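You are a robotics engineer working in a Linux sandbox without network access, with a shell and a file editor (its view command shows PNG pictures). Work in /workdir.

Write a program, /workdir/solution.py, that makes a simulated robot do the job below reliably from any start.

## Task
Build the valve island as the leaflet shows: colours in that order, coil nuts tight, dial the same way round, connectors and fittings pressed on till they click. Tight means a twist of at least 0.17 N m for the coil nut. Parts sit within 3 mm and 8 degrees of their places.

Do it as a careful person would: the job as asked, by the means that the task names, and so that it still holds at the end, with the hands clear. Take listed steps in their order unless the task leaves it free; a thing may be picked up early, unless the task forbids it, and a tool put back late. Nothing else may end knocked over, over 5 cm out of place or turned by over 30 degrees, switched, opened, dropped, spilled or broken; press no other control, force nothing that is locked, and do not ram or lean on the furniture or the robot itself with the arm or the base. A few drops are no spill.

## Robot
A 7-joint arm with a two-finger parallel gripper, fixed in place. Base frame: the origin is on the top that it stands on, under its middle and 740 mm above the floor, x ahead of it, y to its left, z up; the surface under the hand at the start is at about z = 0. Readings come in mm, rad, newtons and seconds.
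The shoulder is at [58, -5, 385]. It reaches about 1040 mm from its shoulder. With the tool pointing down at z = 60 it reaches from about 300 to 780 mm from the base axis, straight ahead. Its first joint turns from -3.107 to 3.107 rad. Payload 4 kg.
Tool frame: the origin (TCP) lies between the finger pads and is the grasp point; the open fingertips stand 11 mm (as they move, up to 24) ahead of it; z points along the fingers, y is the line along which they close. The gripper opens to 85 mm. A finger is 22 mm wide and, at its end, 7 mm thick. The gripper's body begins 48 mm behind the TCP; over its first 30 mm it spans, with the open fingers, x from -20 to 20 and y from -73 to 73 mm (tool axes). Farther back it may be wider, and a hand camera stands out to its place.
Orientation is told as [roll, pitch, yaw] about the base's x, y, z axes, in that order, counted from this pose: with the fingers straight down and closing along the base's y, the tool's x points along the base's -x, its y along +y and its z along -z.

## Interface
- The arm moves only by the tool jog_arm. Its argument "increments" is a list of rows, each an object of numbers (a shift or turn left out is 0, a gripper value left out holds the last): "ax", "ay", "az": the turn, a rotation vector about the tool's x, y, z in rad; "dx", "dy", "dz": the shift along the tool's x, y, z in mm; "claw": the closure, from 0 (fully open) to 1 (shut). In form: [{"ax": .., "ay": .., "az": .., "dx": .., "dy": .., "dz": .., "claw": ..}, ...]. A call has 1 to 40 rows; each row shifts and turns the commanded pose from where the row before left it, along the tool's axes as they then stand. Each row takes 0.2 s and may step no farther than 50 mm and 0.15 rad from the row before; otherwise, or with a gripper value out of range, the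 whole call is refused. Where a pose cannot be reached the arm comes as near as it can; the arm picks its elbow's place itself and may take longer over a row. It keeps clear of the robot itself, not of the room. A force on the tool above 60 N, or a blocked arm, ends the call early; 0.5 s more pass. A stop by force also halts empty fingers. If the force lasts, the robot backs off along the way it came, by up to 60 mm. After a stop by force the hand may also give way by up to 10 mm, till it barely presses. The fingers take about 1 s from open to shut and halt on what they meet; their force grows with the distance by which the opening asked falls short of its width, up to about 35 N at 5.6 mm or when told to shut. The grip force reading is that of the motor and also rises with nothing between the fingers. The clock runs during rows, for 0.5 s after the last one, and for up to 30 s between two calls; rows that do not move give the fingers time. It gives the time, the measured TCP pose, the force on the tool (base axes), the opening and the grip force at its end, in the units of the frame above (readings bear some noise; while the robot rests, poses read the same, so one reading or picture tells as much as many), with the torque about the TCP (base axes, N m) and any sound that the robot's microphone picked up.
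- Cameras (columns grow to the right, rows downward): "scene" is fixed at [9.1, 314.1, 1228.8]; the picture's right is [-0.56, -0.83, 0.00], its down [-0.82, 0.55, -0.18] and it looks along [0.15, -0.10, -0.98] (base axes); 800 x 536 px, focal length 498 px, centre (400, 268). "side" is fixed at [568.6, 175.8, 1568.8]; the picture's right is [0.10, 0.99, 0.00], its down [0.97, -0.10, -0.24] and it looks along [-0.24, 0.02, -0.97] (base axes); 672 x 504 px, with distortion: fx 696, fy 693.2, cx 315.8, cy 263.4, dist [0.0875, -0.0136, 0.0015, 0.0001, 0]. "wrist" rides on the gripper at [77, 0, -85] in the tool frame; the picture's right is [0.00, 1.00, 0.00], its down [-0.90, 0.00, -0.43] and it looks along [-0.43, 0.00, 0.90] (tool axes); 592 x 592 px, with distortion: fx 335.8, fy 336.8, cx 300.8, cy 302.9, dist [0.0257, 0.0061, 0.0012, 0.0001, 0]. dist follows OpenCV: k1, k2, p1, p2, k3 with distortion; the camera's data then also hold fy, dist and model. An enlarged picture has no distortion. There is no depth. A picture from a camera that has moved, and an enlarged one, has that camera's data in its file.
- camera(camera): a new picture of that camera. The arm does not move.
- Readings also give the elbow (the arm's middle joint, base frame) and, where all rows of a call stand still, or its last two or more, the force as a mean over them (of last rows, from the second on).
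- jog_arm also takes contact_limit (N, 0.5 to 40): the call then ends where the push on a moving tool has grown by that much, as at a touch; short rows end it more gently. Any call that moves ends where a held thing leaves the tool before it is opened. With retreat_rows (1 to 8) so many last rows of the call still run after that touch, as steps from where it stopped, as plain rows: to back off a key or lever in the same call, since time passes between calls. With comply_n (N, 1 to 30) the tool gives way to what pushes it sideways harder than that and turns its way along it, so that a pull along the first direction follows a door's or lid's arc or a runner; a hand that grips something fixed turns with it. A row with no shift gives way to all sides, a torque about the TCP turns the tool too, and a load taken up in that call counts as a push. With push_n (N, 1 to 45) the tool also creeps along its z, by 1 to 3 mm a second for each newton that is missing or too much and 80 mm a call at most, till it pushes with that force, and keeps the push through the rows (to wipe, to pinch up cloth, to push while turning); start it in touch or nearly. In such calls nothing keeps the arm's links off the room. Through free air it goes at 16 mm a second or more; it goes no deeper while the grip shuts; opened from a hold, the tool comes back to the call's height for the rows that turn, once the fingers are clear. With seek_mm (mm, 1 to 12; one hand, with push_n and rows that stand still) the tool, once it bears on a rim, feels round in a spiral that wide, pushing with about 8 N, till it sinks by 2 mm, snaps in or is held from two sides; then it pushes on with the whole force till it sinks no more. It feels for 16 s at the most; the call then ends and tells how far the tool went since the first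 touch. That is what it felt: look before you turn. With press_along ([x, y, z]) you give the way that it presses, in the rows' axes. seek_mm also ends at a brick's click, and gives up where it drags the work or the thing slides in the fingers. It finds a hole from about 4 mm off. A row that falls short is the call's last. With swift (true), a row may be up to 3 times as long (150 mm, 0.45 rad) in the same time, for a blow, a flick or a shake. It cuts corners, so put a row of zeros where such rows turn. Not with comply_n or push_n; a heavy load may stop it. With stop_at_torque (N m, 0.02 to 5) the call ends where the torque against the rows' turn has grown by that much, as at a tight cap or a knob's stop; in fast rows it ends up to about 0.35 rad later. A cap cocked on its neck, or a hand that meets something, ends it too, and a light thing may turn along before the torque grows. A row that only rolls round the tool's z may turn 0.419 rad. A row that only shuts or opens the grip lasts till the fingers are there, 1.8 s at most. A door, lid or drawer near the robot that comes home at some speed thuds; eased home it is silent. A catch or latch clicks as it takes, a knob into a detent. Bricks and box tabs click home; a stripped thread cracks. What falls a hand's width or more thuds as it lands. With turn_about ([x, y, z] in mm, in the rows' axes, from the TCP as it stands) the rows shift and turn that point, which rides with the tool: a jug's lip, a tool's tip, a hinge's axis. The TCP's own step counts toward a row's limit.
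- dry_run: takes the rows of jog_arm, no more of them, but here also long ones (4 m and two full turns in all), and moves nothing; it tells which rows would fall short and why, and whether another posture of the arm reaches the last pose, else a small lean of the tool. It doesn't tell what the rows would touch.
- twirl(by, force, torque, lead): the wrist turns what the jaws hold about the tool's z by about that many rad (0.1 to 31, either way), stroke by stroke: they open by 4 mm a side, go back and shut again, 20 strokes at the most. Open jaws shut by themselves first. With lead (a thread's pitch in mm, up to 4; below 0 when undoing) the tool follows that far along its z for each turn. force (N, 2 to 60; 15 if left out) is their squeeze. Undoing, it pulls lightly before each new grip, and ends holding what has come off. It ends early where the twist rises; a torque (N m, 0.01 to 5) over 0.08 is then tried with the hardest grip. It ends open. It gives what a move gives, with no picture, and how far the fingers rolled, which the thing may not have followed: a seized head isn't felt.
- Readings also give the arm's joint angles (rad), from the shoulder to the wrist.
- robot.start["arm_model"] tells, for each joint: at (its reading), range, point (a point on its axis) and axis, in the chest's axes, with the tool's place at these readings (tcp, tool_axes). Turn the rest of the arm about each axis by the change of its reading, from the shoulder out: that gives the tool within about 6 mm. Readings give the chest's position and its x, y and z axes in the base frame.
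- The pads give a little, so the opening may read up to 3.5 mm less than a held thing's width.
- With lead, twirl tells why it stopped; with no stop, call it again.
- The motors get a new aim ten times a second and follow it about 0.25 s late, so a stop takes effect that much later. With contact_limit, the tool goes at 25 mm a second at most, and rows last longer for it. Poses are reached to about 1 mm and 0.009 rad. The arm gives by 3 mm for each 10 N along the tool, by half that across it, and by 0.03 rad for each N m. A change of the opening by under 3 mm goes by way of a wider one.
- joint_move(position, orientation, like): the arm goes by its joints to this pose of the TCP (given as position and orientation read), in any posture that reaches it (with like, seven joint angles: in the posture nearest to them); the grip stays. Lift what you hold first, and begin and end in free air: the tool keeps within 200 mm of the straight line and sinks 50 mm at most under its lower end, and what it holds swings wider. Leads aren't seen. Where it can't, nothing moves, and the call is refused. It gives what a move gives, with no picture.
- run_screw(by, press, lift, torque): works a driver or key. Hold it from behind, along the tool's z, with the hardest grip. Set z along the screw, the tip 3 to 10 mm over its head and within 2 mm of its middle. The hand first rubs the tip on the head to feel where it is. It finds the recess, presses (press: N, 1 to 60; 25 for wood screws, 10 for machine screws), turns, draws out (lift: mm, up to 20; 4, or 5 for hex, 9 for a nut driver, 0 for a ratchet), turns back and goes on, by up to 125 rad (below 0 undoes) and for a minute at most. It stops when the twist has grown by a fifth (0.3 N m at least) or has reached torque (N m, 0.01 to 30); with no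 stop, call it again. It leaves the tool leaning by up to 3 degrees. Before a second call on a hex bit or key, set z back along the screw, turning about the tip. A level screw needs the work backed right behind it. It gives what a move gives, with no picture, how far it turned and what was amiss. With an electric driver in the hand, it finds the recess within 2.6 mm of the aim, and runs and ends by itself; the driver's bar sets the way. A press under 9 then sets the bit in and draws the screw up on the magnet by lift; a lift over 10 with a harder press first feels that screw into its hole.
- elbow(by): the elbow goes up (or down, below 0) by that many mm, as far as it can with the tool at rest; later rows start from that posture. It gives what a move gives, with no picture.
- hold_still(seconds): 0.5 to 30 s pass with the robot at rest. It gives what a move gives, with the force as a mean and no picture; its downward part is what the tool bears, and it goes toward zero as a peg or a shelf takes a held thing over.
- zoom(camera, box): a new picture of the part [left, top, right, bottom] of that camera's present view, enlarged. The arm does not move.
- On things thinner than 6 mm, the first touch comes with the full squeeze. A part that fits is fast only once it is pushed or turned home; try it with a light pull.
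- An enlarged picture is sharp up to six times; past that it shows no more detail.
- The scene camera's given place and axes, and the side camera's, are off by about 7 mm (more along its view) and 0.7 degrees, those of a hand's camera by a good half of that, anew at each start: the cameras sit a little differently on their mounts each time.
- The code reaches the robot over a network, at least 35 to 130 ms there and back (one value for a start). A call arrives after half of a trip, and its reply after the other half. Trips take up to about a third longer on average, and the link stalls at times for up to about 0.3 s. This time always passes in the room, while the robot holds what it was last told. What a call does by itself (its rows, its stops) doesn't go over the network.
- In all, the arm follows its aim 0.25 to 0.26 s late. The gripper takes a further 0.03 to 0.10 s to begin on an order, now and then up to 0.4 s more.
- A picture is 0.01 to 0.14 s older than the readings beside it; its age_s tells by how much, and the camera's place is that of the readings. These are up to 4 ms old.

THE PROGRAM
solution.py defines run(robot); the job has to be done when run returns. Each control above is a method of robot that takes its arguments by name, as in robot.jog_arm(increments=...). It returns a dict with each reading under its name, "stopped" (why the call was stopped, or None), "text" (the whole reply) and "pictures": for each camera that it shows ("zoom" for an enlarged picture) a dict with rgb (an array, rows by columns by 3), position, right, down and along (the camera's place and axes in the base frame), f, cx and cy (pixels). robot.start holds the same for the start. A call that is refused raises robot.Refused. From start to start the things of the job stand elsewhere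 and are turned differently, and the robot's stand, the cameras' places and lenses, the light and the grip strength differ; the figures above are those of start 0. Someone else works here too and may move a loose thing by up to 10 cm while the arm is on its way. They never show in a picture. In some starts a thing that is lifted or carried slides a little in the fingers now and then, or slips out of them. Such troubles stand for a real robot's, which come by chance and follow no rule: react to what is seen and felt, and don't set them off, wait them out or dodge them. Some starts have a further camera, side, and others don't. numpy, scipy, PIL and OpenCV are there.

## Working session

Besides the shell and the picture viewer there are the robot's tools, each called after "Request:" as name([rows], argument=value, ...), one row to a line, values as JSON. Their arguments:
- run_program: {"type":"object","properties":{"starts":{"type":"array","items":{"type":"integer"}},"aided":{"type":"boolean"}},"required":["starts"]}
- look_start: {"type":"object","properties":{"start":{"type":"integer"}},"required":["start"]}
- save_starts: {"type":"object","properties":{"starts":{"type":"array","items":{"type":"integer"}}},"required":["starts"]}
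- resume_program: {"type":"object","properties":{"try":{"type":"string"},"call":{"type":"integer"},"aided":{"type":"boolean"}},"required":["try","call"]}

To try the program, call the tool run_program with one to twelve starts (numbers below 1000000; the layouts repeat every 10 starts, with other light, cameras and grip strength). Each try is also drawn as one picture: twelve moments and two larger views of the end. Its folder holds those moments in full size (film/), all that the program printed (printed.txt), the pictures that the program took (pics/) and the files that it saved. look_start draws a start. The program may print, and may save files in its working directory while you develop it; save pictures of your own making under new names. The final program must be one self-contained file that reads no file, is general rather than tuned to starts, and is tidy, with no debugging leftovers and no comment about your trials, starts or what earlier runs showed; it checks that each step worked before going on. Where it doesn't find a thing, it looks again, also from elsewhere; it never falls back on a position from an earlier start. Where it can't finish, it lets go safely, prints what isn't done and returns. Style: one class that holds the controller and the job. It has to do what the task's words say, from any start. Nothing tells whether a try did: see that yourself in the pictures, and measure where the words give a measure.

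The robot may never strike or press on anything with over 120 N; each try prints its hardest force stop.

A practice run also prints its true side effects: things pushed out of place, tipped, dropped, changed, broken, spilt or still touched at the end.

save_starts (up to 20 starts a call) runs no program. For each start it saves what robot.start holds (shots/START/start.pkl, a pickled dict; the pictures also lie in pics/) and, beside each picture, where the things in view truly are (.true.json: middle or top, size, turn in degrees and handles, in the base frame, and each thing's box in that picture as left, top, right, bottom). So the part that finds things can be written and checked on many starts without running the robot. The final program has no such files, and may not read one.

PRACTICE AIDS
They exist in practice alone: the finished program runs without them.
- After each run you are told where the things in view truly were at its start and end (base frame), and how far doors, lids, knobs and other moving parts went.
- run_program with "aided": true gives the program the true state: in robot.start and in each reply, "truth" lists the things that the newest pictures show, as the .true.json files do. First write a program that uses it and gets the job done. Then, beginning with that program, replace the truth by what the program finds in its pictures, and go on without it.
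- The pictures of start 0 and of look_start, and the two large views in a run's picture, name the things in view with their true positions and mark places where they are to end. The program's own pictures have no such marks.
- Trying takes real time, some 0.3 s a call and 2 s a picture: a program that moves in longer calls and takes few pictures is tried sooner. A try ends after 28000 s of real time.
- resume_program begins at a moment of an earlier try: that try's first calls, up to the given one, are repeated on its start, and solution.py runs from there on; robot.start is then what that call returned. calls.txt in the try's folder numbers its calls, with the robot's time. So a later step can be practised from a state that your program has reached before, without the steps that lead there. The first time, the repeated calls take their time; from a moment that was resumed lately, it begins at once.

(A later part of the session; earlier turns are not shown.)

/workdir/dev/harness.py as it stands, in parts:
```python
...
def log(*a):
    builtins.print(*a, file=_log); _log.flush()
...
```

Request:
run_program(starts=[40,41,42,43,44,45,46,47,48,49])

```text
start 40: the program ran to its end; ended at 1973 s after 773 calls; force stops 0; side effects: none; picture: runs/018_start40/film.png
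truly, at the start (base frame, mm): valve body middle [174.0, 583.0, 12.0], turned 109.0 degrees; solenoid coil middle [76.0, 306.0, 15.0], turned -141.0 degrees; valve body middle [519.0, 459.0, 12.0], turned -158.0 degrees; solenoid coil middle [365.0, 431.0, 15.0], turned -114.0 degrees; valve body middle [306.0, 654.0, 12.0], turned 171.0 degrees; solenoid coil middle [218.0, 440.0, 15.0], turned -40.0 degrees; valve body middle [373.0, 524.0, 12.0], turned -28.0 degrees; solenoid coil middle [424.0, 684.0, 15.0], turned 15.0 degrees; coil nut middle [379.0, -239.0, 7.0], turned 104.0 degrees; coil connector middle [178.0, 146.0, 13.0], turned -12.0 degrees; coil nut middle [489.0, -114.0, 7.0], turned -155.0 degrees; coil connector middle [68.0, -192.0, 13.0], turned 30.0 degrees; coil nut middle [222.0, -257.0, 7.0], turned 163.0 degrees; coil connector middle [407.0, -49.0, 13.0], turned -68.0 degrees; coil nut middle [322.0, -290.0, 7.0], turned 68.0 degrees; coil connector middle [157.0, -175.0, 13.0], turned 78.0 degrees
truly, at the end (base frame, mm): valve body middle [287.0, 310.0, 50.0], turned -90.0 degrees; solenoid coil middle [288.0, 310.0, 77.0], turned -90.0 degrees; valve body middle [288.0, 256.0, 50.0], turned -90.0 degrees; solenoid coil middle [287.0, 256.0, 77.0], turned -90.0 degrees; valve body middle [288.0, 202.0, 50.0], turned -90.0 degrees; solenoid coil middle [288.0, 202.0, 77.0], turned -90.0 degrees; valve body middle [288.0, 148.0, 50.0], turned -90.0 degrees; solenoid coil middle [287.0, 147.0, 77.0], turned -90.0 degrees; coil nut middle [302.0, 202.0, 99.0], turned 114.0 degrees; coil connector middle [266.0, 310.0, 89.0], turned -90.0 degrees; coil nut middle [302.0, 310.0, 99.0], turned -172.0 degrees; coil connector middle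 [265.0, 148.0, 89.0], turned -90.0 degrees; coil nut middle [302.0, 256.0, 99.0], turned -154.0 degrees; coil connector middle [265.0, 256.0, 90.0], turned -90.0 degrees; coil nut middle [302.0, 148.0, 99.0], turned 91.0 degrees; coil connector middle [266.0, 202.0, 90.0], turned -90.0 degrees
connector: it is no longer where it was seen
red body: it slipped out of the fingers
red body: the arm was stopped on its way
The valve island is built.

start 41: the program ran to its end; ended at 2215 s after 1001 calls; force stops 0; side effects: none; picture: runs/018_start41/film.png
truly, at the start (base frame, mm): valve body middle [373.0, 597.0, 12.0], turned 51.0 degrees; solenoid coil middle [477.0, 467.0, 15.0], turned 96.0 degrees; valve body middle [271.0, 647.0, 12.0], turned -174.0 degrees; solenoid coil middle [250.0, 409.0, 15.0], turned -45.0 degrees; valve body middle [133.0, 429.0, 12.0], turned -152.0 degrees; solenoid coil middle [317.0, 323.0, 15.0], turned 85.0 degrees; valve body middle [413.0, 178.0, 12.0], turned 111.0 degrees; solenoid coil middle [369.0, 438.0, 15.0], turned 76.0 degrees; coil nut middle [168.0, -311.0, 7.0], turned -113.0 degrees; coil connector middle [463.0, -438.0, 13.0], turned -63.0 degrees; coil nut middle [447.0, -222.0, 7.0], turned 135.0 degrees; coil connector middle [448.0, 3.0, 13.0], turned -91.0 degrees; coil nut middle [260.0, -196.0, 7.0], turned 133.0 degrees; coil connector middle [385.0, -266.0, 13.0], turned 114.0 degrees; coil nut middle [376.0, -324.0, 7.0], turned -31.0 degrees; coil connector middle [147.0, -501.0, 13.0], turned -95.0 degrees
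truly, at the end (base frame, mm): valve body middle [287.0, 210.0, 50.0], turned -90.0 degrees; solenoid coil middle [287.0, 48.0, 77.0], turned -90.0 degrees; valve body middle [288.0, 156.0, 50.0], turned -90.0 degrees; solenoid coil middle [287.0, 156.0, 77.0], turned -90.0 degrees; valve body middle [287.0, 102.0, 50.0], turned -90.0 degrees; solenoid coil middle [287.0, 210.0, 77.0], turned -90.0 degrees; valve body middle [287.0, 48.0, 50.0], turned -90.0 degrees; solenoid coil middle [287.0, 102.0, 77.0], turned -90.0 degrees; coil nut middle [302.0, 102.0, 99.0], turned -52.0 degrees; coil connector middle [463.0, -438.0, 13.0], turned -63.0 degrees; coil nut middle [302.0, 156.0, 99.0], turned 151.0 degrees; coil connector middle [448.0, 3.0, 13.0], turned -91.0 degrees; coil nut middle [302.0, 210.0, 99.0], turned 167.0 degrees; coil connector middle [385.0, -266.0, 13.0], turned 114.0 degrees; coil nut middle [302.0, 48.0, 103.0], turned -40.0 degrees; coil connector middle [147.0, -501.0, 13.0], turned -95.0 degrees
green body: it lies badly in the fingers
green body: it lies badly in the fingers
nut: it does not come tight
nut: it is no longer where it was seen
nut: the arm was stopped on its way
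nut: the arm was stopped on its way
nut: it is no longer where it was seen
Stopped: it is no longer where it was seen. Not mounted: nut, connector, connector, connector, connector, silencer, silencer, cap, gauge.

start 42: the program ran to its end; ended at 2152 s after 908 calls; force stops 0; side effects: none; picture: runs/018_start42/film.png
truly, at the start (base frame, mm): valve body middle [136.0, 571.0, 12.0], turned -140.0 degrees; solenoid coil middle [377.0, 400.0, 15.0], turned -92.0 degrees; valve body middle [375.0, 488.0, 12.0], turned 57.0 degrees; solenoid coil middle [179.0, 403.0, 15.0], turned 6.0 degrees; valve body middle [208.0, 649.0, 12.0], turned -83.0 degrees; solenoid coil middle [559.0, 639.0, 15.0], turned 104.0 degrees; valve body middle [529.0, 447.0, 12.0], turned -50.0 degrees; solenoid coil middle [386.0, 197.0, 15.0], turned 72.0 degrees; coil nut middle [250.0, -146.0, 7.0], turned -127.0 degrees; coil connector middle [363.0, -226.0, 13.0], turned 16.0 degrees; coil nut middle [456.0, -272.0, 7.0], turned -129.0 degrees; coil connector middle [546.0, -243.0, 13.0], turned -93.0 degrees; coil nut middle [250.0, -208.0, 7.0], turned -76.0 degrees; coil connector middle [378.0, 108.0, 13.0], turned -3.0 degrees; coil nut middle [115.0, -276.0, 7.0], turned -43.0 degrees; coil connector middle [145.0, -33.0, 13.0], turned -30.0 degrees
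truly, at the end (base frame, mm): valve body middle [287.0, 310.0, 50.0], turned -90.0 degrees; solenoid coil middle [287.0, 256.0, 77.0], turned -90.0 degrees; valve body middle [287.0, 256.0, 50.0], turned -90.0 degrees; solenoid coil middle [287.0, 202.0, 77.0], turned -90.0 degrees; valve body middle [287.0, 202.0, 50.0], turned -90.0 degrees; solenoid coil middle [287.0, 148.0, 77.0], turned -90.0 degrees; valve body middle [287.0, 148.0, 50.0], turned -90.0 degrees; solenoid coil middle [287.0, 310.0, 77.0], turned -90.0 degrees; coil nut middle [302.0, 310.0, 99.0], turned -63.0 degrees; coil connector middle [265.0, 256.0, 90.0], turned -91.0 degrees; coil nut middle [302.0, 148.0, 99.0], turned -118.0 degrees; coil connector middle [265.0, 148.0, 89.0], turned -91.0 degrees; coil nut middle [302.0, 256.0, 99.0], turned -47.0 degrees; coil connector middle [265.0, 202.0, 90.0], turned -91.0 degrees; coil nut middle [302.0, 202.0, 99.0], turned 19.0 degrees; coil connector middle [265.0, 310.0, 89.0], turned -90.0 degrees
nut: it slipped out of the fingers
connector: it lies badly in the fingers
connector: it does not go into its seat
The valve island is built.

start 43: the program ran to its end; ended at 1346 s after 661 calls; force stops 0; side effects: none; picture: runs/018_start43/film.png
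truly, at the start (base frame, mm): valve body middle [199.0, 392.0, 12.0], turned 133.0 degrees; solenoid coil middle [247.0, 291.0, 15.0], turned -74.0 degrees; valve body middle [386.0, 63.0, 12.0], turned -42.0 degrees; solenoid coil middle [192.0, 71.0, 15.0], turned -175.0 degrees; valve body middle [133.0, 248.0, 12.0], turned 173.0 degrees; solenoid coil middle [406.0, -101.0, 15.0], turned 147.0 degrees; valve body middle [343.0, 189.0, 12.0], turned 43.0 degrees; solenoid coil middle [458.0, 361.0, 15.0], turned 20.0 degrees; coil nut middle [421.0, -223.0, 7.0], turned -54.0 degrees; coil connector middle [395.0, -313.0, 13.0], turned 6.0 degrees; coil nut middle [163.0, -497.0, 7.0], turned 102.0 degrees; coil connector middle [384.0, -559.0, 13.0], turned 138.0 degrees; coil nut middle [160.0, -290.0, 7.0], turned -49.0 degrees; coil connector middle [333.0, -383.0, 13.0], turned -111.0 degrees; coil nut middle [470.0, -392.0, 7.0], turned 23.0 degrees; coil connector middle [323.0, -638.0, 13.0], turned 3.0 degrees
truly, at the end (base frame, mm): valve body middle [287.0, 10.0, 50.0], turned -90.0 degrees; solenoid coil middle [287.0, -44.0, 77.0], turned -90.0 degrees; valve body middle [287.0, -44.0, 50.0], turned -90.0 degrees; solenoid coil middle [287.0, -98.0, 77.0], turned -90.0 degrees; valve body middle [287.0, -98.0, 50.0], turned -90.0 degrees; solenoid coil middle [287.0, 10.0, 77.0], turned -90.0 degrees; valve body middle [287.0, -152.0, 50.0], turned -90.0 degrees; solenoid coil middle [287.0, -152.0, 77.0], turned -90.0 degrees; coil nut middle [302.0, 10.0, 103.0], turned 176.0 degrees; coil connector middle [395.0, -313.0, 13.0], turned 6.0 degrees; coil nut middle [163.0, -497.0, 7.0], turned 102.0 degrees; coil connector middle [384.0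, -559.0, 13.0], turned 138.0 degrees; coil nut middle [377.0, 173.0, 7.0], turned 47.0 degrees; coil connector middle [333.0, -383.0, 13.0], turned -111.0 degrees; coil nut middle [470.0, -392.0, 7.0], turned 23.0 degrees; coil connector middle [323.0, -638.0, 13.0], turned 3.0 degrees
green body: it is no longer where it was seen
nut: it does not come tight
nut: it does not go into its seat
nut: it does not go into its seat
nut: it does not go into its seat
nut: it does not go into its seat
Stopped: it does not go into its seat. Not mounted: nut, nut, nut, nut, connector, connector, connector, connector, silencer, silencer, cap, gauge.

start 44: the program ran to its end; ended at 657 s after 401 calls; force stops 2, the hardest at 60 N; side effects: none; picture: runs/018_start44/film.png
truly, at the start (base frame, mm): valve body middle [241.0, 381.0, 12.0], turned 27.0 degrees; solenoid coil middle [158.0, 293.0, 15.0], turned 79.0 degrees; valve body middle [410.0, 257.0, 12.0], turned -167.0 degrees; solenoid coil middle [145.0, 473.0, 15.0], turned 73.0 degrees; valve body middle [281.0, 530.0, 12.0], turned 16.0 degrees; solenoid coil middle [396.0, 421.0, 15.0], turned -159.0 degrees; valve body middle [505.0, 519.0, 12.0], turned -171.0 degrees; solenoid coil middle [335.0, 334.0, 15.0], turned 125.0 degrees; coil nut middle [390.0, -33.0, 7.0], turned 97.0 degrees; coil connector middle [573.0, -219.0, 13.0], turned -54.0 degrees; coil nut middle [383.0, -116.0, 7.0], turned 163.0 degrees; coil connector middle [388.0, 42.0, 13.0], turned 75.0 degrees; coil nut middle [173.0, -309.0, 7.0], turned -89.0 degrees; coil connector middle [559.0, -371.0, 13.0], turned 129.0 degrees; coil nut middle [262.0, -377.0, 7.0], turned 36.0 degrees; coil connector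 middle [381.0, -193.0, 13.0], turned -61.0 degrees
truly, at the end (base frame, mm): valve body middle [287.0, 210.0, 50.0], turned -90.0 degrees; solenoid coil middle [287.0, 210.0, 77.0], turned -90.0 degrees; valve body middle [287.0, 156.0, 50.0], turned -90.0 degrees; solenoid coil middle [287.0, 102.0, 77.0], turned -90.0 degrees; valve body middle [287.0, 102.0, 50.0], turned -90.0 degrees; solenoid coil middle [287.0, 156.0, 77.0], turned -90.0 degrees; valve body middle [287.0, 48.0, 50.0], turned -90.0 degrees; solenoid coil middle [326.0, 351.0, 14.0], turned 16.0 degrees; coil nut middle [390.0, -33.0, 7.0], turned 97.0 degrees; coil connector middle [573.0, -219.0, 13.0], turned -54.0 degrees; coil nut middle [383.0, -116.0, 7.0], turned 163.0 degrees; coil connector middle [388.0, 42.0, 13.0], turned 75.0 degrees; coil nut middle [173.0, -309.0, 7.0], turned -89.0 degrees; coil connector middle [559.0, -371.0, 13.0], turned 129.0 degrees; coil nut middle [262.0, -377.0, 7.0], turned 36.0 degrees; coil connector middle [381.0, -193.0, 13.0], turned -61.0 degrees
coil: it slipped out of the fingers
coil: it slipped out of the fingers
coil: the arm was stopped on its way
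coil: the arm was stopped on its way
coil: the arm was stopped on its way
coil: the arm was stopped on its way
coil: the arm was stopped on its way
Stopped: the arm was stopped on its way. Not mounted: coil, nut, nut, nut, nut, connector, connector, connector, connector, silencer, silencer, cap, gauge.
The hand stays where it is: the arm was stopped on its way.

start 45: the program ran to its end; ended at 2095 s after 833 calls; force stops 4, the hardest at 79 N; side effects: none; picture: runs/018_start45/film.png
truly, at the start (base frame, mm): valve body middle [111.0, 525.0, 12.0], turned -78.0 degrees; solenoid coil middle [246.0, 516.0, 15.0], turned 9.0 degrees; valve body middle [373.0, 409.0, 12.0], turned -42.0 degrees; solenoid coil middle [482.0, 501.0, 15.0], turned -155.0 degrees; valve body middle [443.0, 257.0, 12.0], turned 31.0 degrees; solenoid coil middle [370.0, 75.0, 15.0], turned -175.0 degrees; valve body middle [14.0, 363.0, 12.0], turned -31.0 degrees; solenoid coil middle [247.0, 383.0, 15.0], turned 119.0 degrees; coil nut middle [325.0, -459.0, 7.0], turned -172.0 degrees; coil connector middle [254.0, -219.0, 13.0], turned -6.0 degrees; coil nut middle [209.0, -127.0, 7.0], turned 149.0 degrees; coil connector middle [503.0, -484.0, 13.0], turned -65.0 degrees; coil nut middle [388.0, -392.0, 7.0], turned 132.0 degrees; coil connector middle [159.0, -431.0, 13.0], turned 176.0 degrees; coil nut middle [307.0, -235.0, 7.0], turned -35.0 degrees; coil connector middle [363.0, -256.0, 13.0], turned -24.0 degrees
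truly, at the end (base frame, mm): valve body middle [288.0, 160.0, 50.0], turned -90.0 degrees; solenoid coil middle [288.0, 52.0, 77.0], turned -90.0 degrees; valve body middle [287.0, 105.0, 50.0], turned -90.0 degrees; solenoid coil middle [287.0, -2.0, 77.0], turned -90.0 degrees; valve body middle [287.0, 52.0, 50.0], turned 90.0 degrees; solenoid coil middle [287.0, 160.0, 77.0], turned -90.0 degrees; valve body middle [287.0, -2.0, 50.0], turned -90.0 degrees; solenoid coil middle [287.0, 106.0, 77.0], turned -90.0 degrees; coil nut middle [302.0, 52.0, 99.0], turned -130.0 degrees; coil connector middle [254.0, -219.0, 13.0], turned -6.0 degrees; coil nut middle [302.0, 106.0, 99.0], turned 148.0 degrees; coil connector middle [503.0, -484.0, 13.0], turned -65.0 degrees; coil nut middle [302.0, -2.0, 104.0], turned 178.0 degrees; coil connector middle [159.0, -431.0, 13.0], turned 176.0 degrees; coil nut middle [302.0, 160.0, 99.0], turned -6.0 degrees; coil connector middle [363.0, -256.0, 13.0], turned -24.0 degrees
blue body: it slipped out of the fingers
blue body: the arm was stopped on its way
red body: it slipped out of the fingers
green body: it slipped out of the fingers
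green body: the arm was stopped on its way
yellow body: it slipped out of the fingers
yellow body: the arm was stopped on its way
coil: it slipped out of the fingers
nut: it does not come tight
nut: the arm was stopped on its way
nut: the arm was stopped on its way
nut: the arm was stopped on its way
nut: the arm was stopped on its way
Stopped: the arm was stopped on its way. Not mounted: nut, connector, connector, connector, connector, silencer, silencer, cap, gauge.

start 46: the program ran to its end; ended at 117 s after 47 calls; force stops 0; side effects: none; picture: runs/018_start46/film.png
truly, at the start (base frame, mm): valve body middle [155.0, 518.0, 12.0], turned 129.0 degrees; solenoid coil middle [406.0, -20.0, 15.0], turned 84.0 degrees; valve body middle [407.0, 92.0, 12.0], turned 61.0 degrees; solenoid coil middle [91.0, 242.0, 15.0], turned -50.0 degrees; valve body middle [308.0, 442.0, 12.0], turned 64.0 degrees; solenoid coil middle [198.0, 370.0, 15.0], turned 116.0 degrees; valve body middle [609.0, 272.0, 12.0], turned 83.0 degrees; solenoid coil middle [321.0, 235.0, 15.0], turned 156.0 degrees; coil nut middle [363.0, -359.0, 7.0], turned 140.0 degrees; coil connector middle [415.0, -358.0, 13.0], turned 48.0 degrees; coil nut middle [153.0, -183.0, 7.0], turned 18.0 degrees; coil connector middle [514.0, -409.0, 13.0], turned -101.0 degrees; coil nut middle [273.0, -453.0, 7.0], turned 111.0 degrees; coil connector middle [111.0, -326.0, 13.0], turned -68.0 degrees; coil nut middle [120.0, -390.0, 7.0], turned 85.0 degrees; coil connector middle [409.0, -482.0, 13.0], turned -124.0 degrees
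truly, at the end (base frame, mm): valve body middle [155.0, 518.0, 12.0], turned 129.0 degrees; solenoid coil middle [406.0, -20.0, 15.0], turned 84.0 degrees; valve body middle [407.0, 92.0, 12.0], turned 61.0 degrees; solenoid coil middle [91.0, 242.0, 15.0], turned -50.0 degrees; valve body middle [308.0, 442.0, 12.0], turned 64.0 degrees; solenoid coil middle [198.0, 370.0, 15.0], turned 116.0 degrees; valve body middle [609.0, 272.0, 12.0], turned 83.0 degrees; solenoid coil middle [321.0, 235.0, 15.0], turned 156.0 degrees; coil nut middle [363.0, -359.0, 7.0], turned 140.0 degrees; coil connector middle [415.0, -358.0, 13.0], turned 48.0 degrees; coil nut middle [153.0, -183.0, 7.0], turned 18.0 degrees; coil connector middle [514.0, -409.0, 13.0], turned -101.0 degrees; coil nut middle [273.0, -453.0, 7.0], turned 111.0 degrees; coil connector middle [111.0, -326.0, 13.0], turned -68.0 degrees; coil nut middle [120.0, -390.0, 7.0], turned 85.0 degrees; coil connector middle [409.0, -482.0, 13.0], turned -124.0 degrees
Stopped: the leaflet cannot be read. Not mounted: all parts.

start 47: the program ran to its end; ended at 1405 s after 660 calls; force stops 0; side effects: none; picture: runs/018_start47/film.png
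truly, at the start (base frame, mm): valve body middle [162.0, 608.0, 12.0], turned -40.0 degrees; solenoid coil middle [185.0, 409.0, 15.0], turned 160.0 degrees; valve body middle [159.0, 249.0, 12.0], turned 24.0 degrees; solenoid coil middle [290.0, 680.0, 15.0], turned -114.0 degrees; valve body middle [403.0, 611.0, 12.0], turned -95.0 degrees; solenoid coil middle [455.0, 536.0, 15.0], turned 6.0 degrees; valve body middle [322.0, 496.0, 12.0], turned -61.0 degrees; solenoid coil middle [428.0, 345.0, 15.0], turned 174.0 degrees; coil nut middle [258.0, -221.0, 7.0], turned -125.0 degrees; coil connector middle [416.0, 270.0, 13.0], turned -79.0 degrees; coil nut middle [278.0, -103.0, 7.0], turned -59.0 degrees; coil connector middle [505.0, -252.0, 13.0], turned -35.0 degrees; coil nut middle [567.0, -105.0, 7.0], turned 120.0 degrees; coil connector middle [286.0, -166.0, 13.0], turned -115.0 degrees; coil nut middle [347.0, -225.0, 7.0], turned 31.0 degrees; coil connector middle [456.0, -134.0, 13.0], turned -157.0 degrees
truly, at the end (base frame, mm): valve body middle [287.0, 310.0, 50.0], turned -90.0 degrees; solenoid coil middle [287.0, 256.0, 77.0], turned -90.0 degrees; valve body middle [288.0, 256.0, 50.0], turned -90.0 degrees; solenoid coil middle [287.0, 147.0, 77.0], turned -90.0 degrees; valve body middle [288.0, 202.0, 50.0], turned -90.0 degrees; solenoid coil middle [287.0, 202.0, 77.0], turned -90.0 degrees; valve body middle [287.0, 148.0, 50.0], turned -90.0 degrees; solenoid coil middle [288.0, 310.0, 77.0], turned -90.0 degrees; coil nut middle [258.0, -221.0, 7.0], turned -125.0 degrees; coil connector middle [416.0, 270.0, 13.0], turned -79.0 degrees; coil nut middle [302.0, 310.0, 99.0], turned 56.0 degrees; coil connector middle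 [505.0, -252.0, 13.0], turned -35.0 degrees; coil nut middle [249.0, 485.0, 7.0], turned -106.0 degrees; coil connector middle [286.0, -166.0, 13.0], turned -115.0 degrees; coil nut middle [347.0, -225.0, 7.0], turned 31.0 degrees; coil connector middle [456.0, -134.0, 13.0], turned -157.0 degrees
blue body: the fingers met something on the way down
nut: it does not come tight
nut: it lies badly in the fingers
nut: it lies badly in the fingers
nut: it lies badly in the fingers
nut: it lies badly in the fingers
Stopped: it lies badly in the fingers. Not mounted: nut, nut, nut, nut, connector, connector, connector, connector, silencer, silencer, cap, gauge.

start 48: the program ran to its end; ended at 1304 s after 467 calls; force stops 0; side effects: none; picture: runs/018_start48/film.png
truly, at the start (base frame, mm): valve body middle [533.0, 447.0, 12.0], turned -149.0 degrees; solenoid coil middle [428.0, 115.0, 15.0], turned -41.0 degrees; valve body middle [441.0, 368.0, 12.0], turned 60.0 degrees; solenoid coil middle [184.0, 300.0, 15.0], turned 132.0 degrees; valve body middle [157.0, 395.0, 12.0], turned -52.0 degrees; solenoid coil middle [331.0, 503.0, 15.0], turned -7.0 degrees; valve body middle [299.0, 399.0, 12.0], turned 153.0 degrees; solenoid coil middle [361.0, 651.0, 15.0], turned -120.0 degrees; coil nut middle [122.0, -268.0, 7.0], turned 59.0 degrees; coil connector middle [373.0, -252.0, 13.0], turned -126.0 degrees; coil nut middle [397.0, -162.0, 7.0], turned -177.0 degrees; coil connector middle [393.0, -90.0, 13.0], turned 155.0 degrees; coil nut middle [452.0, -377.0, 7.0], turned -173.0 degrees; coil connector middle [293.0, -254.0, 13.0], turned -143.0 degrees; coil nut middle [466.0, -292.0, 7.0], turned -116.0 degrees; coil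 connector middle [43.0, -171.0, 13.0], turned 125.0 degrees
truly, at the end (base frame, mm): valve body middle [287.0, 210.0, 50.0], turned -90.0 degrees; solenoid coil middle [287.0, 48.0, 77.0], turned -90.0 degrees; valve body middle [287.0, 156.0, 50.0], turned -90.0 degrees; solenoid coil middle [287.0, 210.0, 77.0], turned -90.0 degrees; valve body middle [287.0, 102.0, 50.0], turned -90.0 degrees; solenoid coil middle [287.0, 156.0, 77.0], turned -90.0 degrees; valve body middle [287.0, 48.0, 50.0], turned -90.0 degrees; solenoid coil middle [287.0, 102.0, 77.0], turned -90.0 degrees; coil nut middle [302.0, 156.0, 99.0], turned 119.0 degrees; coil connector middle [373.0, -252.0, 13.0], turned -126.0 degrees; coil nut middle [302.0, 210.0, 99.0], turned -163.0 degrees; coil connector middle [393.0, -90.0, 13.0], turned 155.0 degrees; coil nut middle [466.0, -372.0, 12.0], turned 135.0 degrees; coil connector middle [293.0, -254.0, 13.0], turned -143.0 degrees; coil nut middle [302.0, 102.0, 99.0], turned -106.0 degrees; coil connector middle [43.0, -171.0, 13.0], turned 125.0 degrees
coil: it slipped out of the fingers
coil: the arm was stopped on its way
nut: it does not come tight
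nut: it slipped out of the fingers
nut: the arm was stopped on its way
nut: the fingers did not close on it
nut: the fingers did not close on it
Stopped: the fingers did not close on it. Not mounted: nut, nut, connector, connector, connector, connector, silencer, silencer, cap, gauge.

start 49: the program ran to its end; ended at 1507 s after 493 calls; force stops 1, the hardest at 60 N; side effects: vi connector1 is still touched; picture: runs/018_start49/film.png
truly, at the start (base frame, mm): valve body middle [346.0, 618.0, 12.0], turned 134.0 degrees; solenoid coil middle [462.0, 420.0, 15.0], turned -31.0 degrees; valve body middle [191.0, 603.0, 12.0], turned -13.0 degrees; solenoid coil middle [142.0, 379.0, 15.0], turned 120.0 degrees; valve body middle [262.0, 424.0, 12.0], turned 8.0 degrees; solenoid coil middle [320.0, 429.0, 15.0], turned -5.0 degrees; valve body middle [542.0, 514.0, 12.0], turned 60.0 degrees; solenoid coil middle [314.0, 527.0, 15.0], turned -29.0 degrees; coil nut middle [63.0, -276.0, 7.0], turned 16.0 degrees; coil connector middle [179.0, 148.0, 13.0], turned -128.0 degrees; coil nut middle [402.0, 211.0, 7.0], turned 124.0 degrees; coil connector middle [141.0, -70.0, 13.0], turned 22.0 degrees; coil nut middle [424.0, -118.0, 7.0], turned -134.0 degrees; coil connector middle [310.0, -277.0, 13.0], turned -102.0 degrees; coil nut middle [321.0, -87.0, 7.0], turned -91.0 degrees; coil connector middle [383.0, 9.0, 13.0], turned -9.0 degrees
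truly, at the end (base frame, mm): valve body middle [287.0, 310.0, 50.0], turned -90.0 degrees; solenoid coil middle [287.0, 202.0, 77.0], turned -90.0 degrees; valve body middle [287.0, 256.0, 50.0], turned -90.0 degrees; solenoid coil middle [287.0, 310.0, 77.0], turned -90.0 degrees; valve body middle [287.0, 202.0, 50.0], turned -90.0 degrees; solenoid coil middle [287.0, 256.0, 77.0], turned -90.0 degrees; valve body middle [287.0, 148.0, 50.0], turned -90.0 degrees; solenoid coil middle [287.0, 148.0, 77.0], turned -90.0 degrees; coil nut middle [302.0, 148.0, 99.0], turned 90.0 degrees; coil connector middle [541.0, -194.0, 13.0], turned 164.0 degrees; coil nut middle [302.0, 310.0, 99.0], turned 128.0 degrees; coil connector middle [230.0, -350.0, 103.0], turned -68.0 degrees; coil nut middle [302.0, 202.0, 99.0], turned -134.0 degrees; coil connector middle [310.0, -277.0, 13.0], turned -102.0 degrees; coil nut middle [302.0, 256.0, 99.0], turned -92.0 degrees; coil connector middle [327.0, -406.0, 13.0], turned 60.0 degrees
connector: the arm was stopped on its way
Stopped: the arm was stopped on its way. Not mounted: connector, connector, connector, connector, silencer, silencer, cap, gauge.
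The hand stays where it is: the arm was stopped on its way.
```

```bash
cd /workdir
cat > dev/lg.sh <<'EOF'
#!/bin/bash
# lg.sh dir pattern before after : compact log view
grep -E -B${3:-5} -A${4:-5} -m${5:-1} "$2" /workdir/runs/$1/log.txt | sed -E 's/ T \[[^]]*\]//; s/ +/ /g; s/, /,/g; s/contact_limit/cl/; s/the force on the tool changed by as much as was aske/TOUCH/' | cut -c1-${W:-230}
EOF
chmod +x dev/lg.sh; for i in 0 1 2 3 4 5 6 7 8 9; do tail -1 runs/018_start4$i/log.txt; done
for i in 1 3 5 7 8; do echo "--- $i"; W=260 dev/lg.sh 018_start4$i "does not come tight" 17 0 | grep -E "twirl [0-9] \{|over|jog_arm" | sed -E "s/\{'by[^}]*\}//"; done
```

```text
real seconds 1938 cpu 76
real seconds 2018 cpu 74
real seconds 2186 cpu 88
real seconds 1177 cpu 65
real seconds 557 cpu 41
real seconds 1870 cpu 66
real seconds 91 cpu 4
real seconds 1306 cpu 72
real seconds 1149 cpu 36
real seconds 1350 cpu 43
--- 1
 482 jog_arm 3 {'cl': 6} t 1294.6 [300.7,48.5,133.9] [0.0,-0.004,3.14] F [0.2,1.0,-0.1] gap 23.3 44.2 q [0.18,0.5,-0.02,2.5,0.05,0.15,-0.25] 
over [ -0.9 -0.4 -12.19 0.01 0.16 0.17]
 483 jog_arm 8 {'cl': 4} t 1296.4 [301.3,48.2,129.6] [0.0,-0.004,3.138] F [0.1,-1.4,0.5] gap 23.3 44.3 q [0.18,0.52,-0.02,2.5,0.05,0.13,-0.25] stopped in row 6: TOUCH 
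 484 twirl 0  t 1359.1 [301.9,47.7,126.3] [0.012,0.009,-0.7] F [0.8,-0.4,0.7] gap 35.2 0.1 q [0.74,0.63,0.78,2.53,-1.3,0.46,-2.63] fingers rolled: 16.406 | strokes: 6
 485 twirl 0  t 1412.8 [301.7,48.0,126.3] [0.01,0.011,-1.173] F [0.1,-0.7,0.5] gap 24.1 43.9 q [0.8,0.66,0.87,2.53,-1.33,0.52,-3.06] the arm has no room for the strokes fingers rolled: 3.386 | strokes: 7
 486 twirl 0  t 1447.4 [301.8,48.0,126.4] [0.008,0.011,-1.173] F [1.0,0.5,0.5] gap 24.1 43.8 q [0.8,0.66,0.88,2.53,-1.33,0.52,-3.07] the arm has no room for the strokes fingers rolled: 0.035 | strokes: 5
 487 twirl 0  t 1482.5 [301.8,48.0,126.5] [0.008,0.011,-1.173] F [-0.2,-0.4,0.9] gap 24.1 43.9 q [0.8,0.66,0.88,2.53,-1.33,0.52,-3.07] the arm has no room for the strokes fingers rolled: 0.035 | strokes: 5
 488 twirl 0  t 1517.5 [301.8,48.0,126.5] [0.008,0.011,-1.173] F [0.8,-0.1,1.1] gap 24.1 44.0 q [0.8,0.66,0.88,2.53,-1.33,0.52,-3.07] the arm has no room for the strokes fingers rolled: 0.035 | strokes: 5
 489 twirl 0  t 1552.7 [301.8,47.9,126.6] [0.008,0.011,-1.173] F [0.3,0.1,0.4] gap 24.1 43.9 q [0.8,0.66,0.88,2.53,-1.33,0.52,-3.07] the arm has no room for the strokes fingers rolled: 0.035 | strokes: 5
 490 jog_arm 4 t 1554.1 [301.7,47.3,155.3] [0.014,0.01,-1.175] F [0.3,-0.4,0.3] gap 0.0 35.3 q [1.08,0.83,1.41,2.52,-1.2,0.92,-3.06] stopped in row 4: the held thing left the tool; the commanded pose is 
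--- 3
 426 jog_arm 3 {'cl': 6} t 757.8 [301.2,10.2,134.0] [0.002,-0.003,3.14] F [-0.8,-0.1,-0.5] gap 23.6 31.2 q [0.04,0.5,-0.0,2.51,0.02,0.14,-0.06] 
over [ -0.24 -0.35 -12.59 -0.05 0.1 0.02]
 427 jog_arm 9 {'cl': 4} t 759.6 [301.1,10.1,129.1] [0.002,-0.005,3.14] F [-0.4,-0.1,1.3] gap 23.6 30.5 q [0.04,0.52,-0.0,2.51,0.02,0.12,-0.06] stopped in row 6: TOUCH 
 428 twirl 0  t 821.3 [302.5,10.2,127.1] [0.0,0.007,-1.116] F [0.6,-0.6,0.6] gap 36.3 0.1 q [0.4,0.56,0.5,2.53,-1.16,0.29,-3.08] fingers rolled: 9.425 | strokes: 7
 429 twirl 0  t 884.1 [302.4,9.0,126.3] [-0.003,0.005,-1.29] F [-0.5,-0.3,0.6] gap 35.5 0.0 q [0.62,0.65,0.83,2.53,-1.3,0.48,-3.07] fingers rolled: 6.039 | strokes: 7
 430 twirl 0  t 918.5 [302.4,9.1,126.3] [-0.003,0.005,-1.292] F [0.1,0.3,-0.1] gap 24.0 30.7 q [0.62,0.65,0.83,2.53,-1.3,0.48,-3.07] the arm has no room for the strokes fingers rolled: 0.035 | strokes: 5
 431 twirl 0  t 952.7 [302.3,9.2,126.4] [-0.002,0.005,-1.294] F [0.7,-0.4,1.0] gap 24.0 31.1 q [0.62,0.65,0.83,2.54,-1.3,0.48,-3.07] the arm has no room for the strokes fingers rolled: 0.035 | strokes: 5
 432 twirl 0  t 987.6 [302.3,9.2,126.4] [-0.002,0.005,-1.295] F [-0.4,-0.3,0.6] gap 24.0 31.4 q [0.62,0.65,0.83,2.54,-1.3,0.48,-3.07] the arm has no room for the strokes fingers rolled: 0.035 | strokes: 5
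 433 twirl 0  t 1024.0 [302.3,9.3,126.5] [-0.002,0.005,-1.297] F [-1.0,-0.3,-0.8] gap 24.0 31.3 q [0.62,0.65,0.83,2.54,-1.3,0.48,-3.07] the arm has no room for the strokes fingers rolled: 0.035 | strokes: 5
 434 jog_arm 4 t 1025.4 [302.1,9.4,150.4] [0.003,0.009,-1.29] F [0.7,-0.5,1.7] gap 0.0 24.9 q [0.89,0.78,1.3,2.53,-1.21,0.82,-3.05] stopped in row 4: the held thing left the tool; the commanded pose is 
--- 5
 661 jog_arm 4 {'cl': 6} t 1597.9 [302.7,-2.3,133.7] [0.002,-0.002,3.138] F [-0.2,0.0,-0.7] gap 24.2 34.2 q [-0.02,0.5,-0.01,2.51,0.03,0.14,-0.02] 
over [ 0. 0.21 -11.8 -0.1 0.02 -0.1 ]
 662 jog_arm 9 {'cl': 4} t 1599.7 [302.6,-2.1,129.8] [0.0,-0.002,3.138] F [0.2,0.8,0.7] gap 24.2 33.9 q [-0.02,0.51,-0.0,2.51,0.03,0.12,-0.02] stopped in row 6: TOUCH 
 663 twirl 0  t 1662.6 [301.9,-2.0,128.3] [-0.003,0.007,-1.279] F [1.0,-0.2,-0.2] gap 36.5 0.0 q [0.53,0.62,0.77,2.53,-1.25,0.44,-3.06] fingers rolled: 6.58 | strokes: 8
 664 twirl 0  t 1721.9 [302.2,-2.4,127.2] [-0.002,0.014,-1.337] F [-0.6,0.0,0.1] gap 36.3 0.0 q [0.55,0.63,0.8,2.53,-1.29,0.47,-3.07] fingers rolled: 6.074 | strokes: 7
 665 twirl 0  t 1756.2 [302.2,-2.4,127.2] [0.0,0.014,-1.337] F [-0.2,-0.9,0.1] gap 23.5 34.2 q [0.55,0.63,0.8,2.53,-1.29,0.48,-3.07] the arm has no room for the strokes fingers rolled: 0.035 | strokes: 5
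 666 twirl 0  t 1790.2 [302.2,-2.4,127.3] [0.0,0.014,-1.339] F [-0.5,0.0,0.9] gap 23.5 33.5 q [0.55,0.63,0.8,2.53,-1.29,0.48,-3.07] the arm has no room for the strokes fingers rolled: 0.035 | strokes: 5
 667 twirl 0  t 1824.4 [302.2,-2.3,127.3] [0.0,0.015,-1.341] F [0.0,0.5,0.6] gap 23.5 33.6 q [0.55,0.63,0.8,2.53,-1.29,0.48,-3.07] the arm has no room for the strokes fingers rolled: 0.035 | strokes: 5
 668 twirl 0  t 1858.7 [302.2,-2.2,127.3] [0.0,0.016,-1.342] F [-1.1,-1.0,0.6] gap 23.5 34.0 q [0.55,0.63,0.8,2.53,-1.29,0.48,-3.07] the arm has no room for the strokes fingers rolled: 0.035 | strokes: 5
 669 jog_arm 4 t 1860.0 [303.9,-2.0,147.7] [0.003,0.018,-1.34] F [0.1,0.5,0.2] gap 0.0 27.4 q [0.8,0.74,1.23,2.52,-1.21,0.77,-3.06] stopped in row 3: the held thing left the tool; the commanded pose is 
--- 7
 420 jog_arm 3 {'cl': 6} t 736.0 [303.5,310.7,132.2] [0.003,-0.026,-2.358] F [0.2,-0.3,0.3] gap 24.0 27.8 q [0.9,0.65,-0.01,2.0,0.01,0.51,-0.13] 
over [ -0.53 0.53 -11.95 -0.01 -0.12 0.26]
 421 jog_arm 9 {'cl': 4} t 738.2 [302.7,310.7,126.0] [0.002,-0.024,-2.358] F [-1.8,-0.8,-1.0] gap 24.0 28.1 q [0.9,0.66,-0.01,2.01,0.01,0.49,-0.13] stopped in row 8: TOUCH 
 422 twirl 0  t 801.1 [302.6,309.9,123.0] [0.003,0.026,0.26] F [0.9,0.8,-0.8] gap 36.8 0.0 q [1.44,0.81,0.82,2.04,-0.93,0.75,-2.9] fingers rolled: 16.232 | strokes: 6
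 423 twirl 0  t 872.7 [302.9,310.0,121.0] [0.012,0.016,0.256] F [0.0,0.4,-0.4] gap 36.8 0.0 q [1.43,0.8,0.79,2.05,-0.94,0.72,-2.89] fingers rolled: 15.708 | strokes: 6
 424 twirl 0  t 941.4 [301.6,310.1,121.5] [0.005,0.016,-0.293] F [-0.9,0.6,0.3] gap 36.5 0.0 q [1.72,1.44,1.66,2.07,-1.42,1.6,-3.08] fingers rolled: 7.33 | strokes: 6
 425 twirl 0  t 975.9 [301.6,310.1,121.5] [0.007,0.016,-0.298] F [-0.8,0.3,0.7] gap 23.1 27.5 q [1.72,1.44,1.66,2.07,-1.42,1.6,-3.08] the arm has no room for the strokes fingers rolled: 0.035 | strokes: 5
 426 twirl 0  t 1010.7 [301.6,310.1,121.4] [0.009,0.017,-0.3] F [-0.1,0.3,0.3] gap 23.1 27.6 q [1.72,1.45,1.66,2.07,-1.43,1.61,-3.08] the arm has no room for the strokes fingers rolled: 0.035 | strokes: 5
 427 twirl 0  t 1047.5 [301.6,310.1,121.4] [0.009,0.017,-0.302] F [0.5,0.4,0.6] gap 23.1 28.0 q [1.72,1.47,1.69,2.07,-1.44,1.64,-3.08] the arm has no room for the strokes fingers rolled: 0.035 | strokes: 5
 428 jog_arm 4 t 1049.1 [302.3,309.8,147.9] [0.005,0.019,-0.304] F [-1.0,0.3,-0.2] gap 0.3 22.6 q [1.69,1.55,1.86,2.05,-1.42,1.84,-3.06] stopped in row 4: the held thing left the tool; the commanded pose is 
--- 8
 407 jog_arm 4 {'cl': 6} t 1002.2 [302.6,101.7,130.4] [0.0,-0.002,3.136] F [-0.4,0.2,0.6] gap 23.7 29.3 q [0.39,0.52,0.0,2.45,-0.0,0.18,-0.39] 
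over [ -0.02 -0.17 -11.4 -0.07 0.27 0.01]
 408 jog_arm 9 {'cl': 4} t 1004.0 [302.3,101.9,126.8] [-0.002,-0.005,3.138] F [-0.1,0.0,0.3] gap 23.7 30.2 q [0.38,0.54,-0.0,2.45,-0.0,0.16,-0.39] stopped in row 6: TOUCH 
 409 twirl 0  t 1065.9 [302.7,101.4,123.5] [0.008,0.003,-0.538] F [0.0,-0.5,-0.1] gap 36.5 0.0 q [0.96,0.66,0.79,2.48,-1.26,0.48,-2.74] fingers rolled: 16.232 | strokes: 6
 410 twirl 0  t 1136.6 [301.8,102.2,120.5] [0.011,-0.005,-0.543] F [-0.1,1.1,-0.7] gap 36.5 0.0 q [0.91,0.64,0.71,2.49,-1.29,0.42,-2.73] fingers rolled: 15.708 | strokes: 6
 411 twirl 0  t 1196.6 [301.9,101.4,121.6] [0.016,0.0,-1.241] F [0.4,-0.1,-0.1] gap 36.1 0.0 q [1.18,1.78,2.09,2.5,-1.28,2.04,-3.05] fingers rolled: 7.33 | strokes: 6
 412 twirl 0  t 1213.5 [308.9,80.4,118.9] [-0.019,0.024,1.901] F [-0.6,0.0,0.7] gap 0.0 20.2 q [1.22,1.45,1.76,2.51,-1.36,1.56,0.06] the grip shut on nothing fingers rolled: 0.0 | strokes: 0
 413 twirl 0  t 1227.5 [309.3,80.4,116.6] [-0.026,0.021,1.794] F [-0.2,-1.2,-1.2] gap 0.0 23.8 q [1.22,1.44,1.75,2.52,-1.38,1.54,-0.04] the grip shut on nothing fingers rolled: 0.017 | strokes: 1
 414 twirl 0  t 1229.6 [309.3,80.4,116.6] [-0.026,0.021,1.794] F [0.7,-1.2,0.1] gap 0.0 24.0 q [1.22,1.44,1.75,2.52,-1.38,1.54,-0.04] the jaws are shut,and hold nothing fingers rolled: 0.0 | strokes: 0
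 415 jog_arm 4 t 1231.0 [308.6,80.1,166.4] [-0.028,0.021,1.794] F [0.8,-0.1,0.2] gap 0.0 23.9 q [1.25,1.32,1.89,2.48,-1.19,1.54,-0.08] 
```

```bash
cd /workdir; for i in 0 2 4 5 8; do echo "--- $i"; grep -n -E -B2 "^PRINT.*(slipped|stopped on)" runs/018_start4$i/log.txt | grep -v '^--' | sed -E 's/ T \[[^]]*\]//; s/ q \[[^]]*\]//; s/ +/ /g; s/, /,/g; s/^[0-9]+[-:]//' | cut -c1-210 | head -${N:-24}; done
```

```text
--- 0
 128 jog_arm 1 t 233.6 [516.7,467.3,33.4] [0.0,0.042,1.95] F [0.5,-0.4,0.4] gap 29.9 39.8 
 129 jog_arm 5 t 235.2 [514.8,468.7,93.5] [-0.002,0.042,1.95] F [0.4,-0.1,-0.3] gap 0.0 10.0 
PRINT red body: it slipped out of the fingers
 130 joint_move 0 t 236.1 [514.9,468.7,93.1] [0.0,0.042,1.95] F [-0.1,0.3,0.3] gap 0.0 31.7 dq 1.94 the held thing left the tool; the commanded pose is now the measured o 
PRINT red body: the arm was stopped on its way
--- 2
 357 jog_arm 1 t 607.1 [251.0,-146.3,28.3] [0.003,0.049,-0.002] F [0.6,-1.3,-0.1] gap 23.5 41.5 
 358 jog_arm 6 t 609.2 [253.6,-146.2,86.7] [0.003,0.049,-0.002] F [0.4,0.3,1.3] gap 0.2 33.2 stopped in row 6: the held thing left the tool; the commanded pose is 
PRINT nut: it slipped out of the fingers
--- 4
 256 jog_arm 6 t 423.3 [326.3,328.0,93.7] [-0.004,0.0,-2.54] F [1.0,-0.1,0.0] gap 27.6 0.6 
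 257 joint_move 0 t 424.4 [328.1,330.2,103.2] [-0.005,0.007,-2.54] F [1.3,1.2,2.4] gap 0.2 12.2 dq 0.18 the held thing left the tool; the commanded pose is now the measured o 
PRINT coil: it slipped out of the fingers
 311 joint_move 0 t 504.9 [136.5,475.1,170.7] [0.0,-0.002,-0.297] F [-0.2,0.1,-0.9] gap 27.9 20.1 dq 0.02 
 312 joint_move 0 t 507.4 [222.9,402.6,168.5] [0.0,0.0,-0.933] F [-0.4,0.5,-0.2] gap 0.0 15.9 dq 1.37 the held thing left the tool; the commanded pose is now the measured o heard: thud
PRINT coil: it slipped out of the fingers
located ('coil',None) [-22.74 928.58 0. 0. 0. 0.08] 0.15 2.5
 356 joint_move 0 t 581.8 [231.1,823.4,134.8] [-0.183,0.586,-1.935] F [-7.2,-6.9,2.9] gap 83.9 0.0 dq 0.49 the arm was blocked; the commanded pose is now the measured one stops so far: 1
PRINT coil: the arm was stopped on its way
located ('coil',None) [-21.24 928.16 0. 0. 0. 0.07] 0.15 2.5
 367 joint_move 0 t 600.4 [239.3,821.3,127.6] [-0.119,0.604,-1.942] F [-2.7,0.0,-3.5] gap 82.4 0.0 dq 0.54 the arm was blocked; the commanded pose is now the measured one stops so far: 2
PRINT coil: the arm was stopped on its way
located ('coil',None) [-22.89 928.51 0. 0. 0. 0.1 ] 0.15 2.5
 378 joint_move 0 t 618.6 [122.7,870.1,129.4] [-0.232,0.662,-1.815] F [-2.0,-2.0,-1.5] gap 85.1 0.1 dq 0.96 the force on the tool passed its limit at 60 N (the readings are from stops so far: 3,the hardest at 6
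PRINT coil: the arm was stopped on its way
located ('coil',None) [-20.73 928.04 0. 0. 0. 0.14] 0.15 2.5
 389 joint_move 0 t 636.3 [78.3,872.6,127.9] [-0.223,0.662,-1.77] F [1.6,0.2,-0.1] gap 85.1 0.1 dq 1.02 the force on the tool passed its limit at 60 N (the readings are from stops so far: 4,the hardest at 60 N
PRINT coil: the arm was stopped on its way
located ('coil',None) [-21.75 928.27 0. 0. 0. 0.06] 0.15 2.5
 400 joint_move 0 t 655.4 [235.5,822.8,126.8] [-0.164,0.602,-1.9] F [-7.1,-11.4,-0.9] gap 82.0 0.0 dq 0.48 the arm was blocked (hand on something outside); the commanded pose is stops so far: 5,the hardest at 6
PRINT coil: the arm was stopped on its way
PRINT Stopped: the arm was stopped on its way. Not mounted: coil,nut,nut,nut,nut,connector,connector,connector,connector,silencer,silencer,cap,gauge.
 401 joint_move 0 t 656.9 [227.0,822.5,255.5] [-0.176,0.594,-1.902] F [-6.1,-3.7,-3.3] gap 85.6 0.0 dq 0.01 stops so far: 5,the hardest at 60 N
PRINT The hand stays where it is: the arm was stopped on its way.
--- 5
 181 joint_move 0 t 292.6 [100.0,522.3,170.3] [0.002,0.04,-2.929] F [-0.4,-0.2,-0.4] gap 30.1 33.5 dq 0.01 
 182 joint_move 0 t 295.5 [279.3,160.2,169.6] [0.003,0.039,-3.142] F [-0.1,0.3,0.2] gap 0.0 19.2 dq 0.01 heard: thud,thud
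PRINT blue body: it slipped out of the fingers
 183 joint_move 0 t 296.5 [279.1,160.0,169.6] [0.002,0.039,-3.142] F [1.1,0.3,0.0] gap 0.0 19.3 dq 3.19 the held thing left the tool; the commanded pose is now the measured o 
PRINT blue body: the arm was stopped on its way
 261 jog_arm 5 t 412.1 [370.4,405.8,94.1] [0.0,-0.038,-2.306] F [-0.4,0.1,0.1] gap 21.3 1.0 
 262 joint_move 0 t 413.1 [371.9,407.1,103.1] [0.0,-0.033,-2.306] F [-0.4,0.2,1.3] gap 0.2 26.9 dq 0.15 the held thing left the tool; the commanded pose is now the measured o 
PRINT red body: it slipped out of the fingers
 344 jog_arm 1 t 517.6 [448.7,248.3,33.1] [-0.002,-0.12,-1.024] F [0.4,-0.6,0.3] gap 30.1 34.1 
 345 jog_arm 6 t 519.4 [443.9,254.2,93.5] [-0.002,-0.12,-1.024] F [-0.2,0.1,0.1] gap 0.0 9.8 
PRINT green body: it slipped out of the fingers
 346 joint_move 0 t 520.3 [443.9,254.1,93.0] [-0.002,-0.12,-1.024] F [1.1,0.9,-1.0] gap 0.0 27.7 dq 1.16 the held thing left the tool; the commanded pose is now the measured o 
PRINT green body: the arm was stopped on its way
 391 joint_move 0 t 591.4 [12.2,359.1,169.8] [0.002,-0.122,-2.117] F [-0.5,-0.3,-1.5] gap 29.7 33.5 dq 0.03 
 392 joint_move 0 t 593.7 [240.8,213.4,162.5] [0.021,-0.152,-2.593] F [-0.5,-0.7,0.2] gap 0.0 27.7 dq 0.01 heard: thud
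PRINT yellow body: it slipped out of the fingers
 393 joint_move 0 t 594.7 [240.7,213.2,162.4] [0.023,-0.152,-2.592] F [-0.3,-0.4,-0.4] gap 0.0 27.3 dq 2.91 the held thing left the tool; the commanded pose is now the measured o 
PRINT yellow body: the arm was stopped on its way
 466 jog_arm 1 t 734.3 [238.2,377.8,33.2] [0.002,0.0,0.502] F [-0.3,0.2,-0.2] gap 28.0 33.5 
 467 jog_arm 5 t 736.2 [238.2,377.7,94.5] [0.002,0.0,0.502] F [-0.4,-0.3,0.2] gap 0.1 21.9 stopped in row 5: the held thing left the tool; the commanded pose is 
PRINT coil: it slipped out of the fingers
 827 joint_move 0 t 2084.4 [507.7,-642.1,128.5] [-0.033,0.522,2.14] F [0.2,0.7,0.1] gap 85.4 0.1 dq 0.01 
 828 joint_move 0 t 2085.9 [505.4,-666.3,128.0] [0.005,0.595,2.085] F [2.0,3.1,-1.0] gap 86.0 0.9 dq 0.60 the force on the tool passed its limit at 79 N (the readings are from stops so far: 1,the hardest at 79 
PRINT nut: the arm was stopped on its way
--- 8
 217 jog_arm 1 t 359.3 [176.8,292.7,34.5] [0.004,0.002,0.723] F [-0.3,0.1,-0.4] gap 28.1 30.1 
 218 jog_arm 6 t 361.1 [177.1,292.9,94.1] [0.004,0.002,0.723] F [0.4,0.5,0.6] gap 0.3 19.3 
PRINT coil: it slipped out of the fingers
 219 joint_move 0 t 362.0 [177.1,292.9,93.8] [0.004,0.002,0.723] F [-0.2,0.5,-0.1] gap 0.3 18.9 dq 0.93 the held thing left the tool; the commanded pose is now the measured o 
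PRINT coil: the arm was stopped on its way
 430 jog_arm 1 t 1254.1 [451.9,-376.6,26.6] [-0.002,-0.002,2.353] F [0.3,-1.1,0.1] gap 23.6 29.8 
 431 jog_arm 6 t 1255.9 [452.1,-377.0,87.1] [-0.002,-0.002,2.353] F [0.3,0.1,-0.2] gap 0.2 21.1 
PRINT nut: it slipped out of the fingers
 432 joint_move 0 t 1256.8 [451.9,-376.9,86.5] [-0.004,-0.002,2.353] F [-0.1,0.2,0.9] gap 0.2 20.9 dq 0.80 the held thing left the tool; the commanded pose is now the measured o 
PRINT nut: the arm was stopped on its way
```

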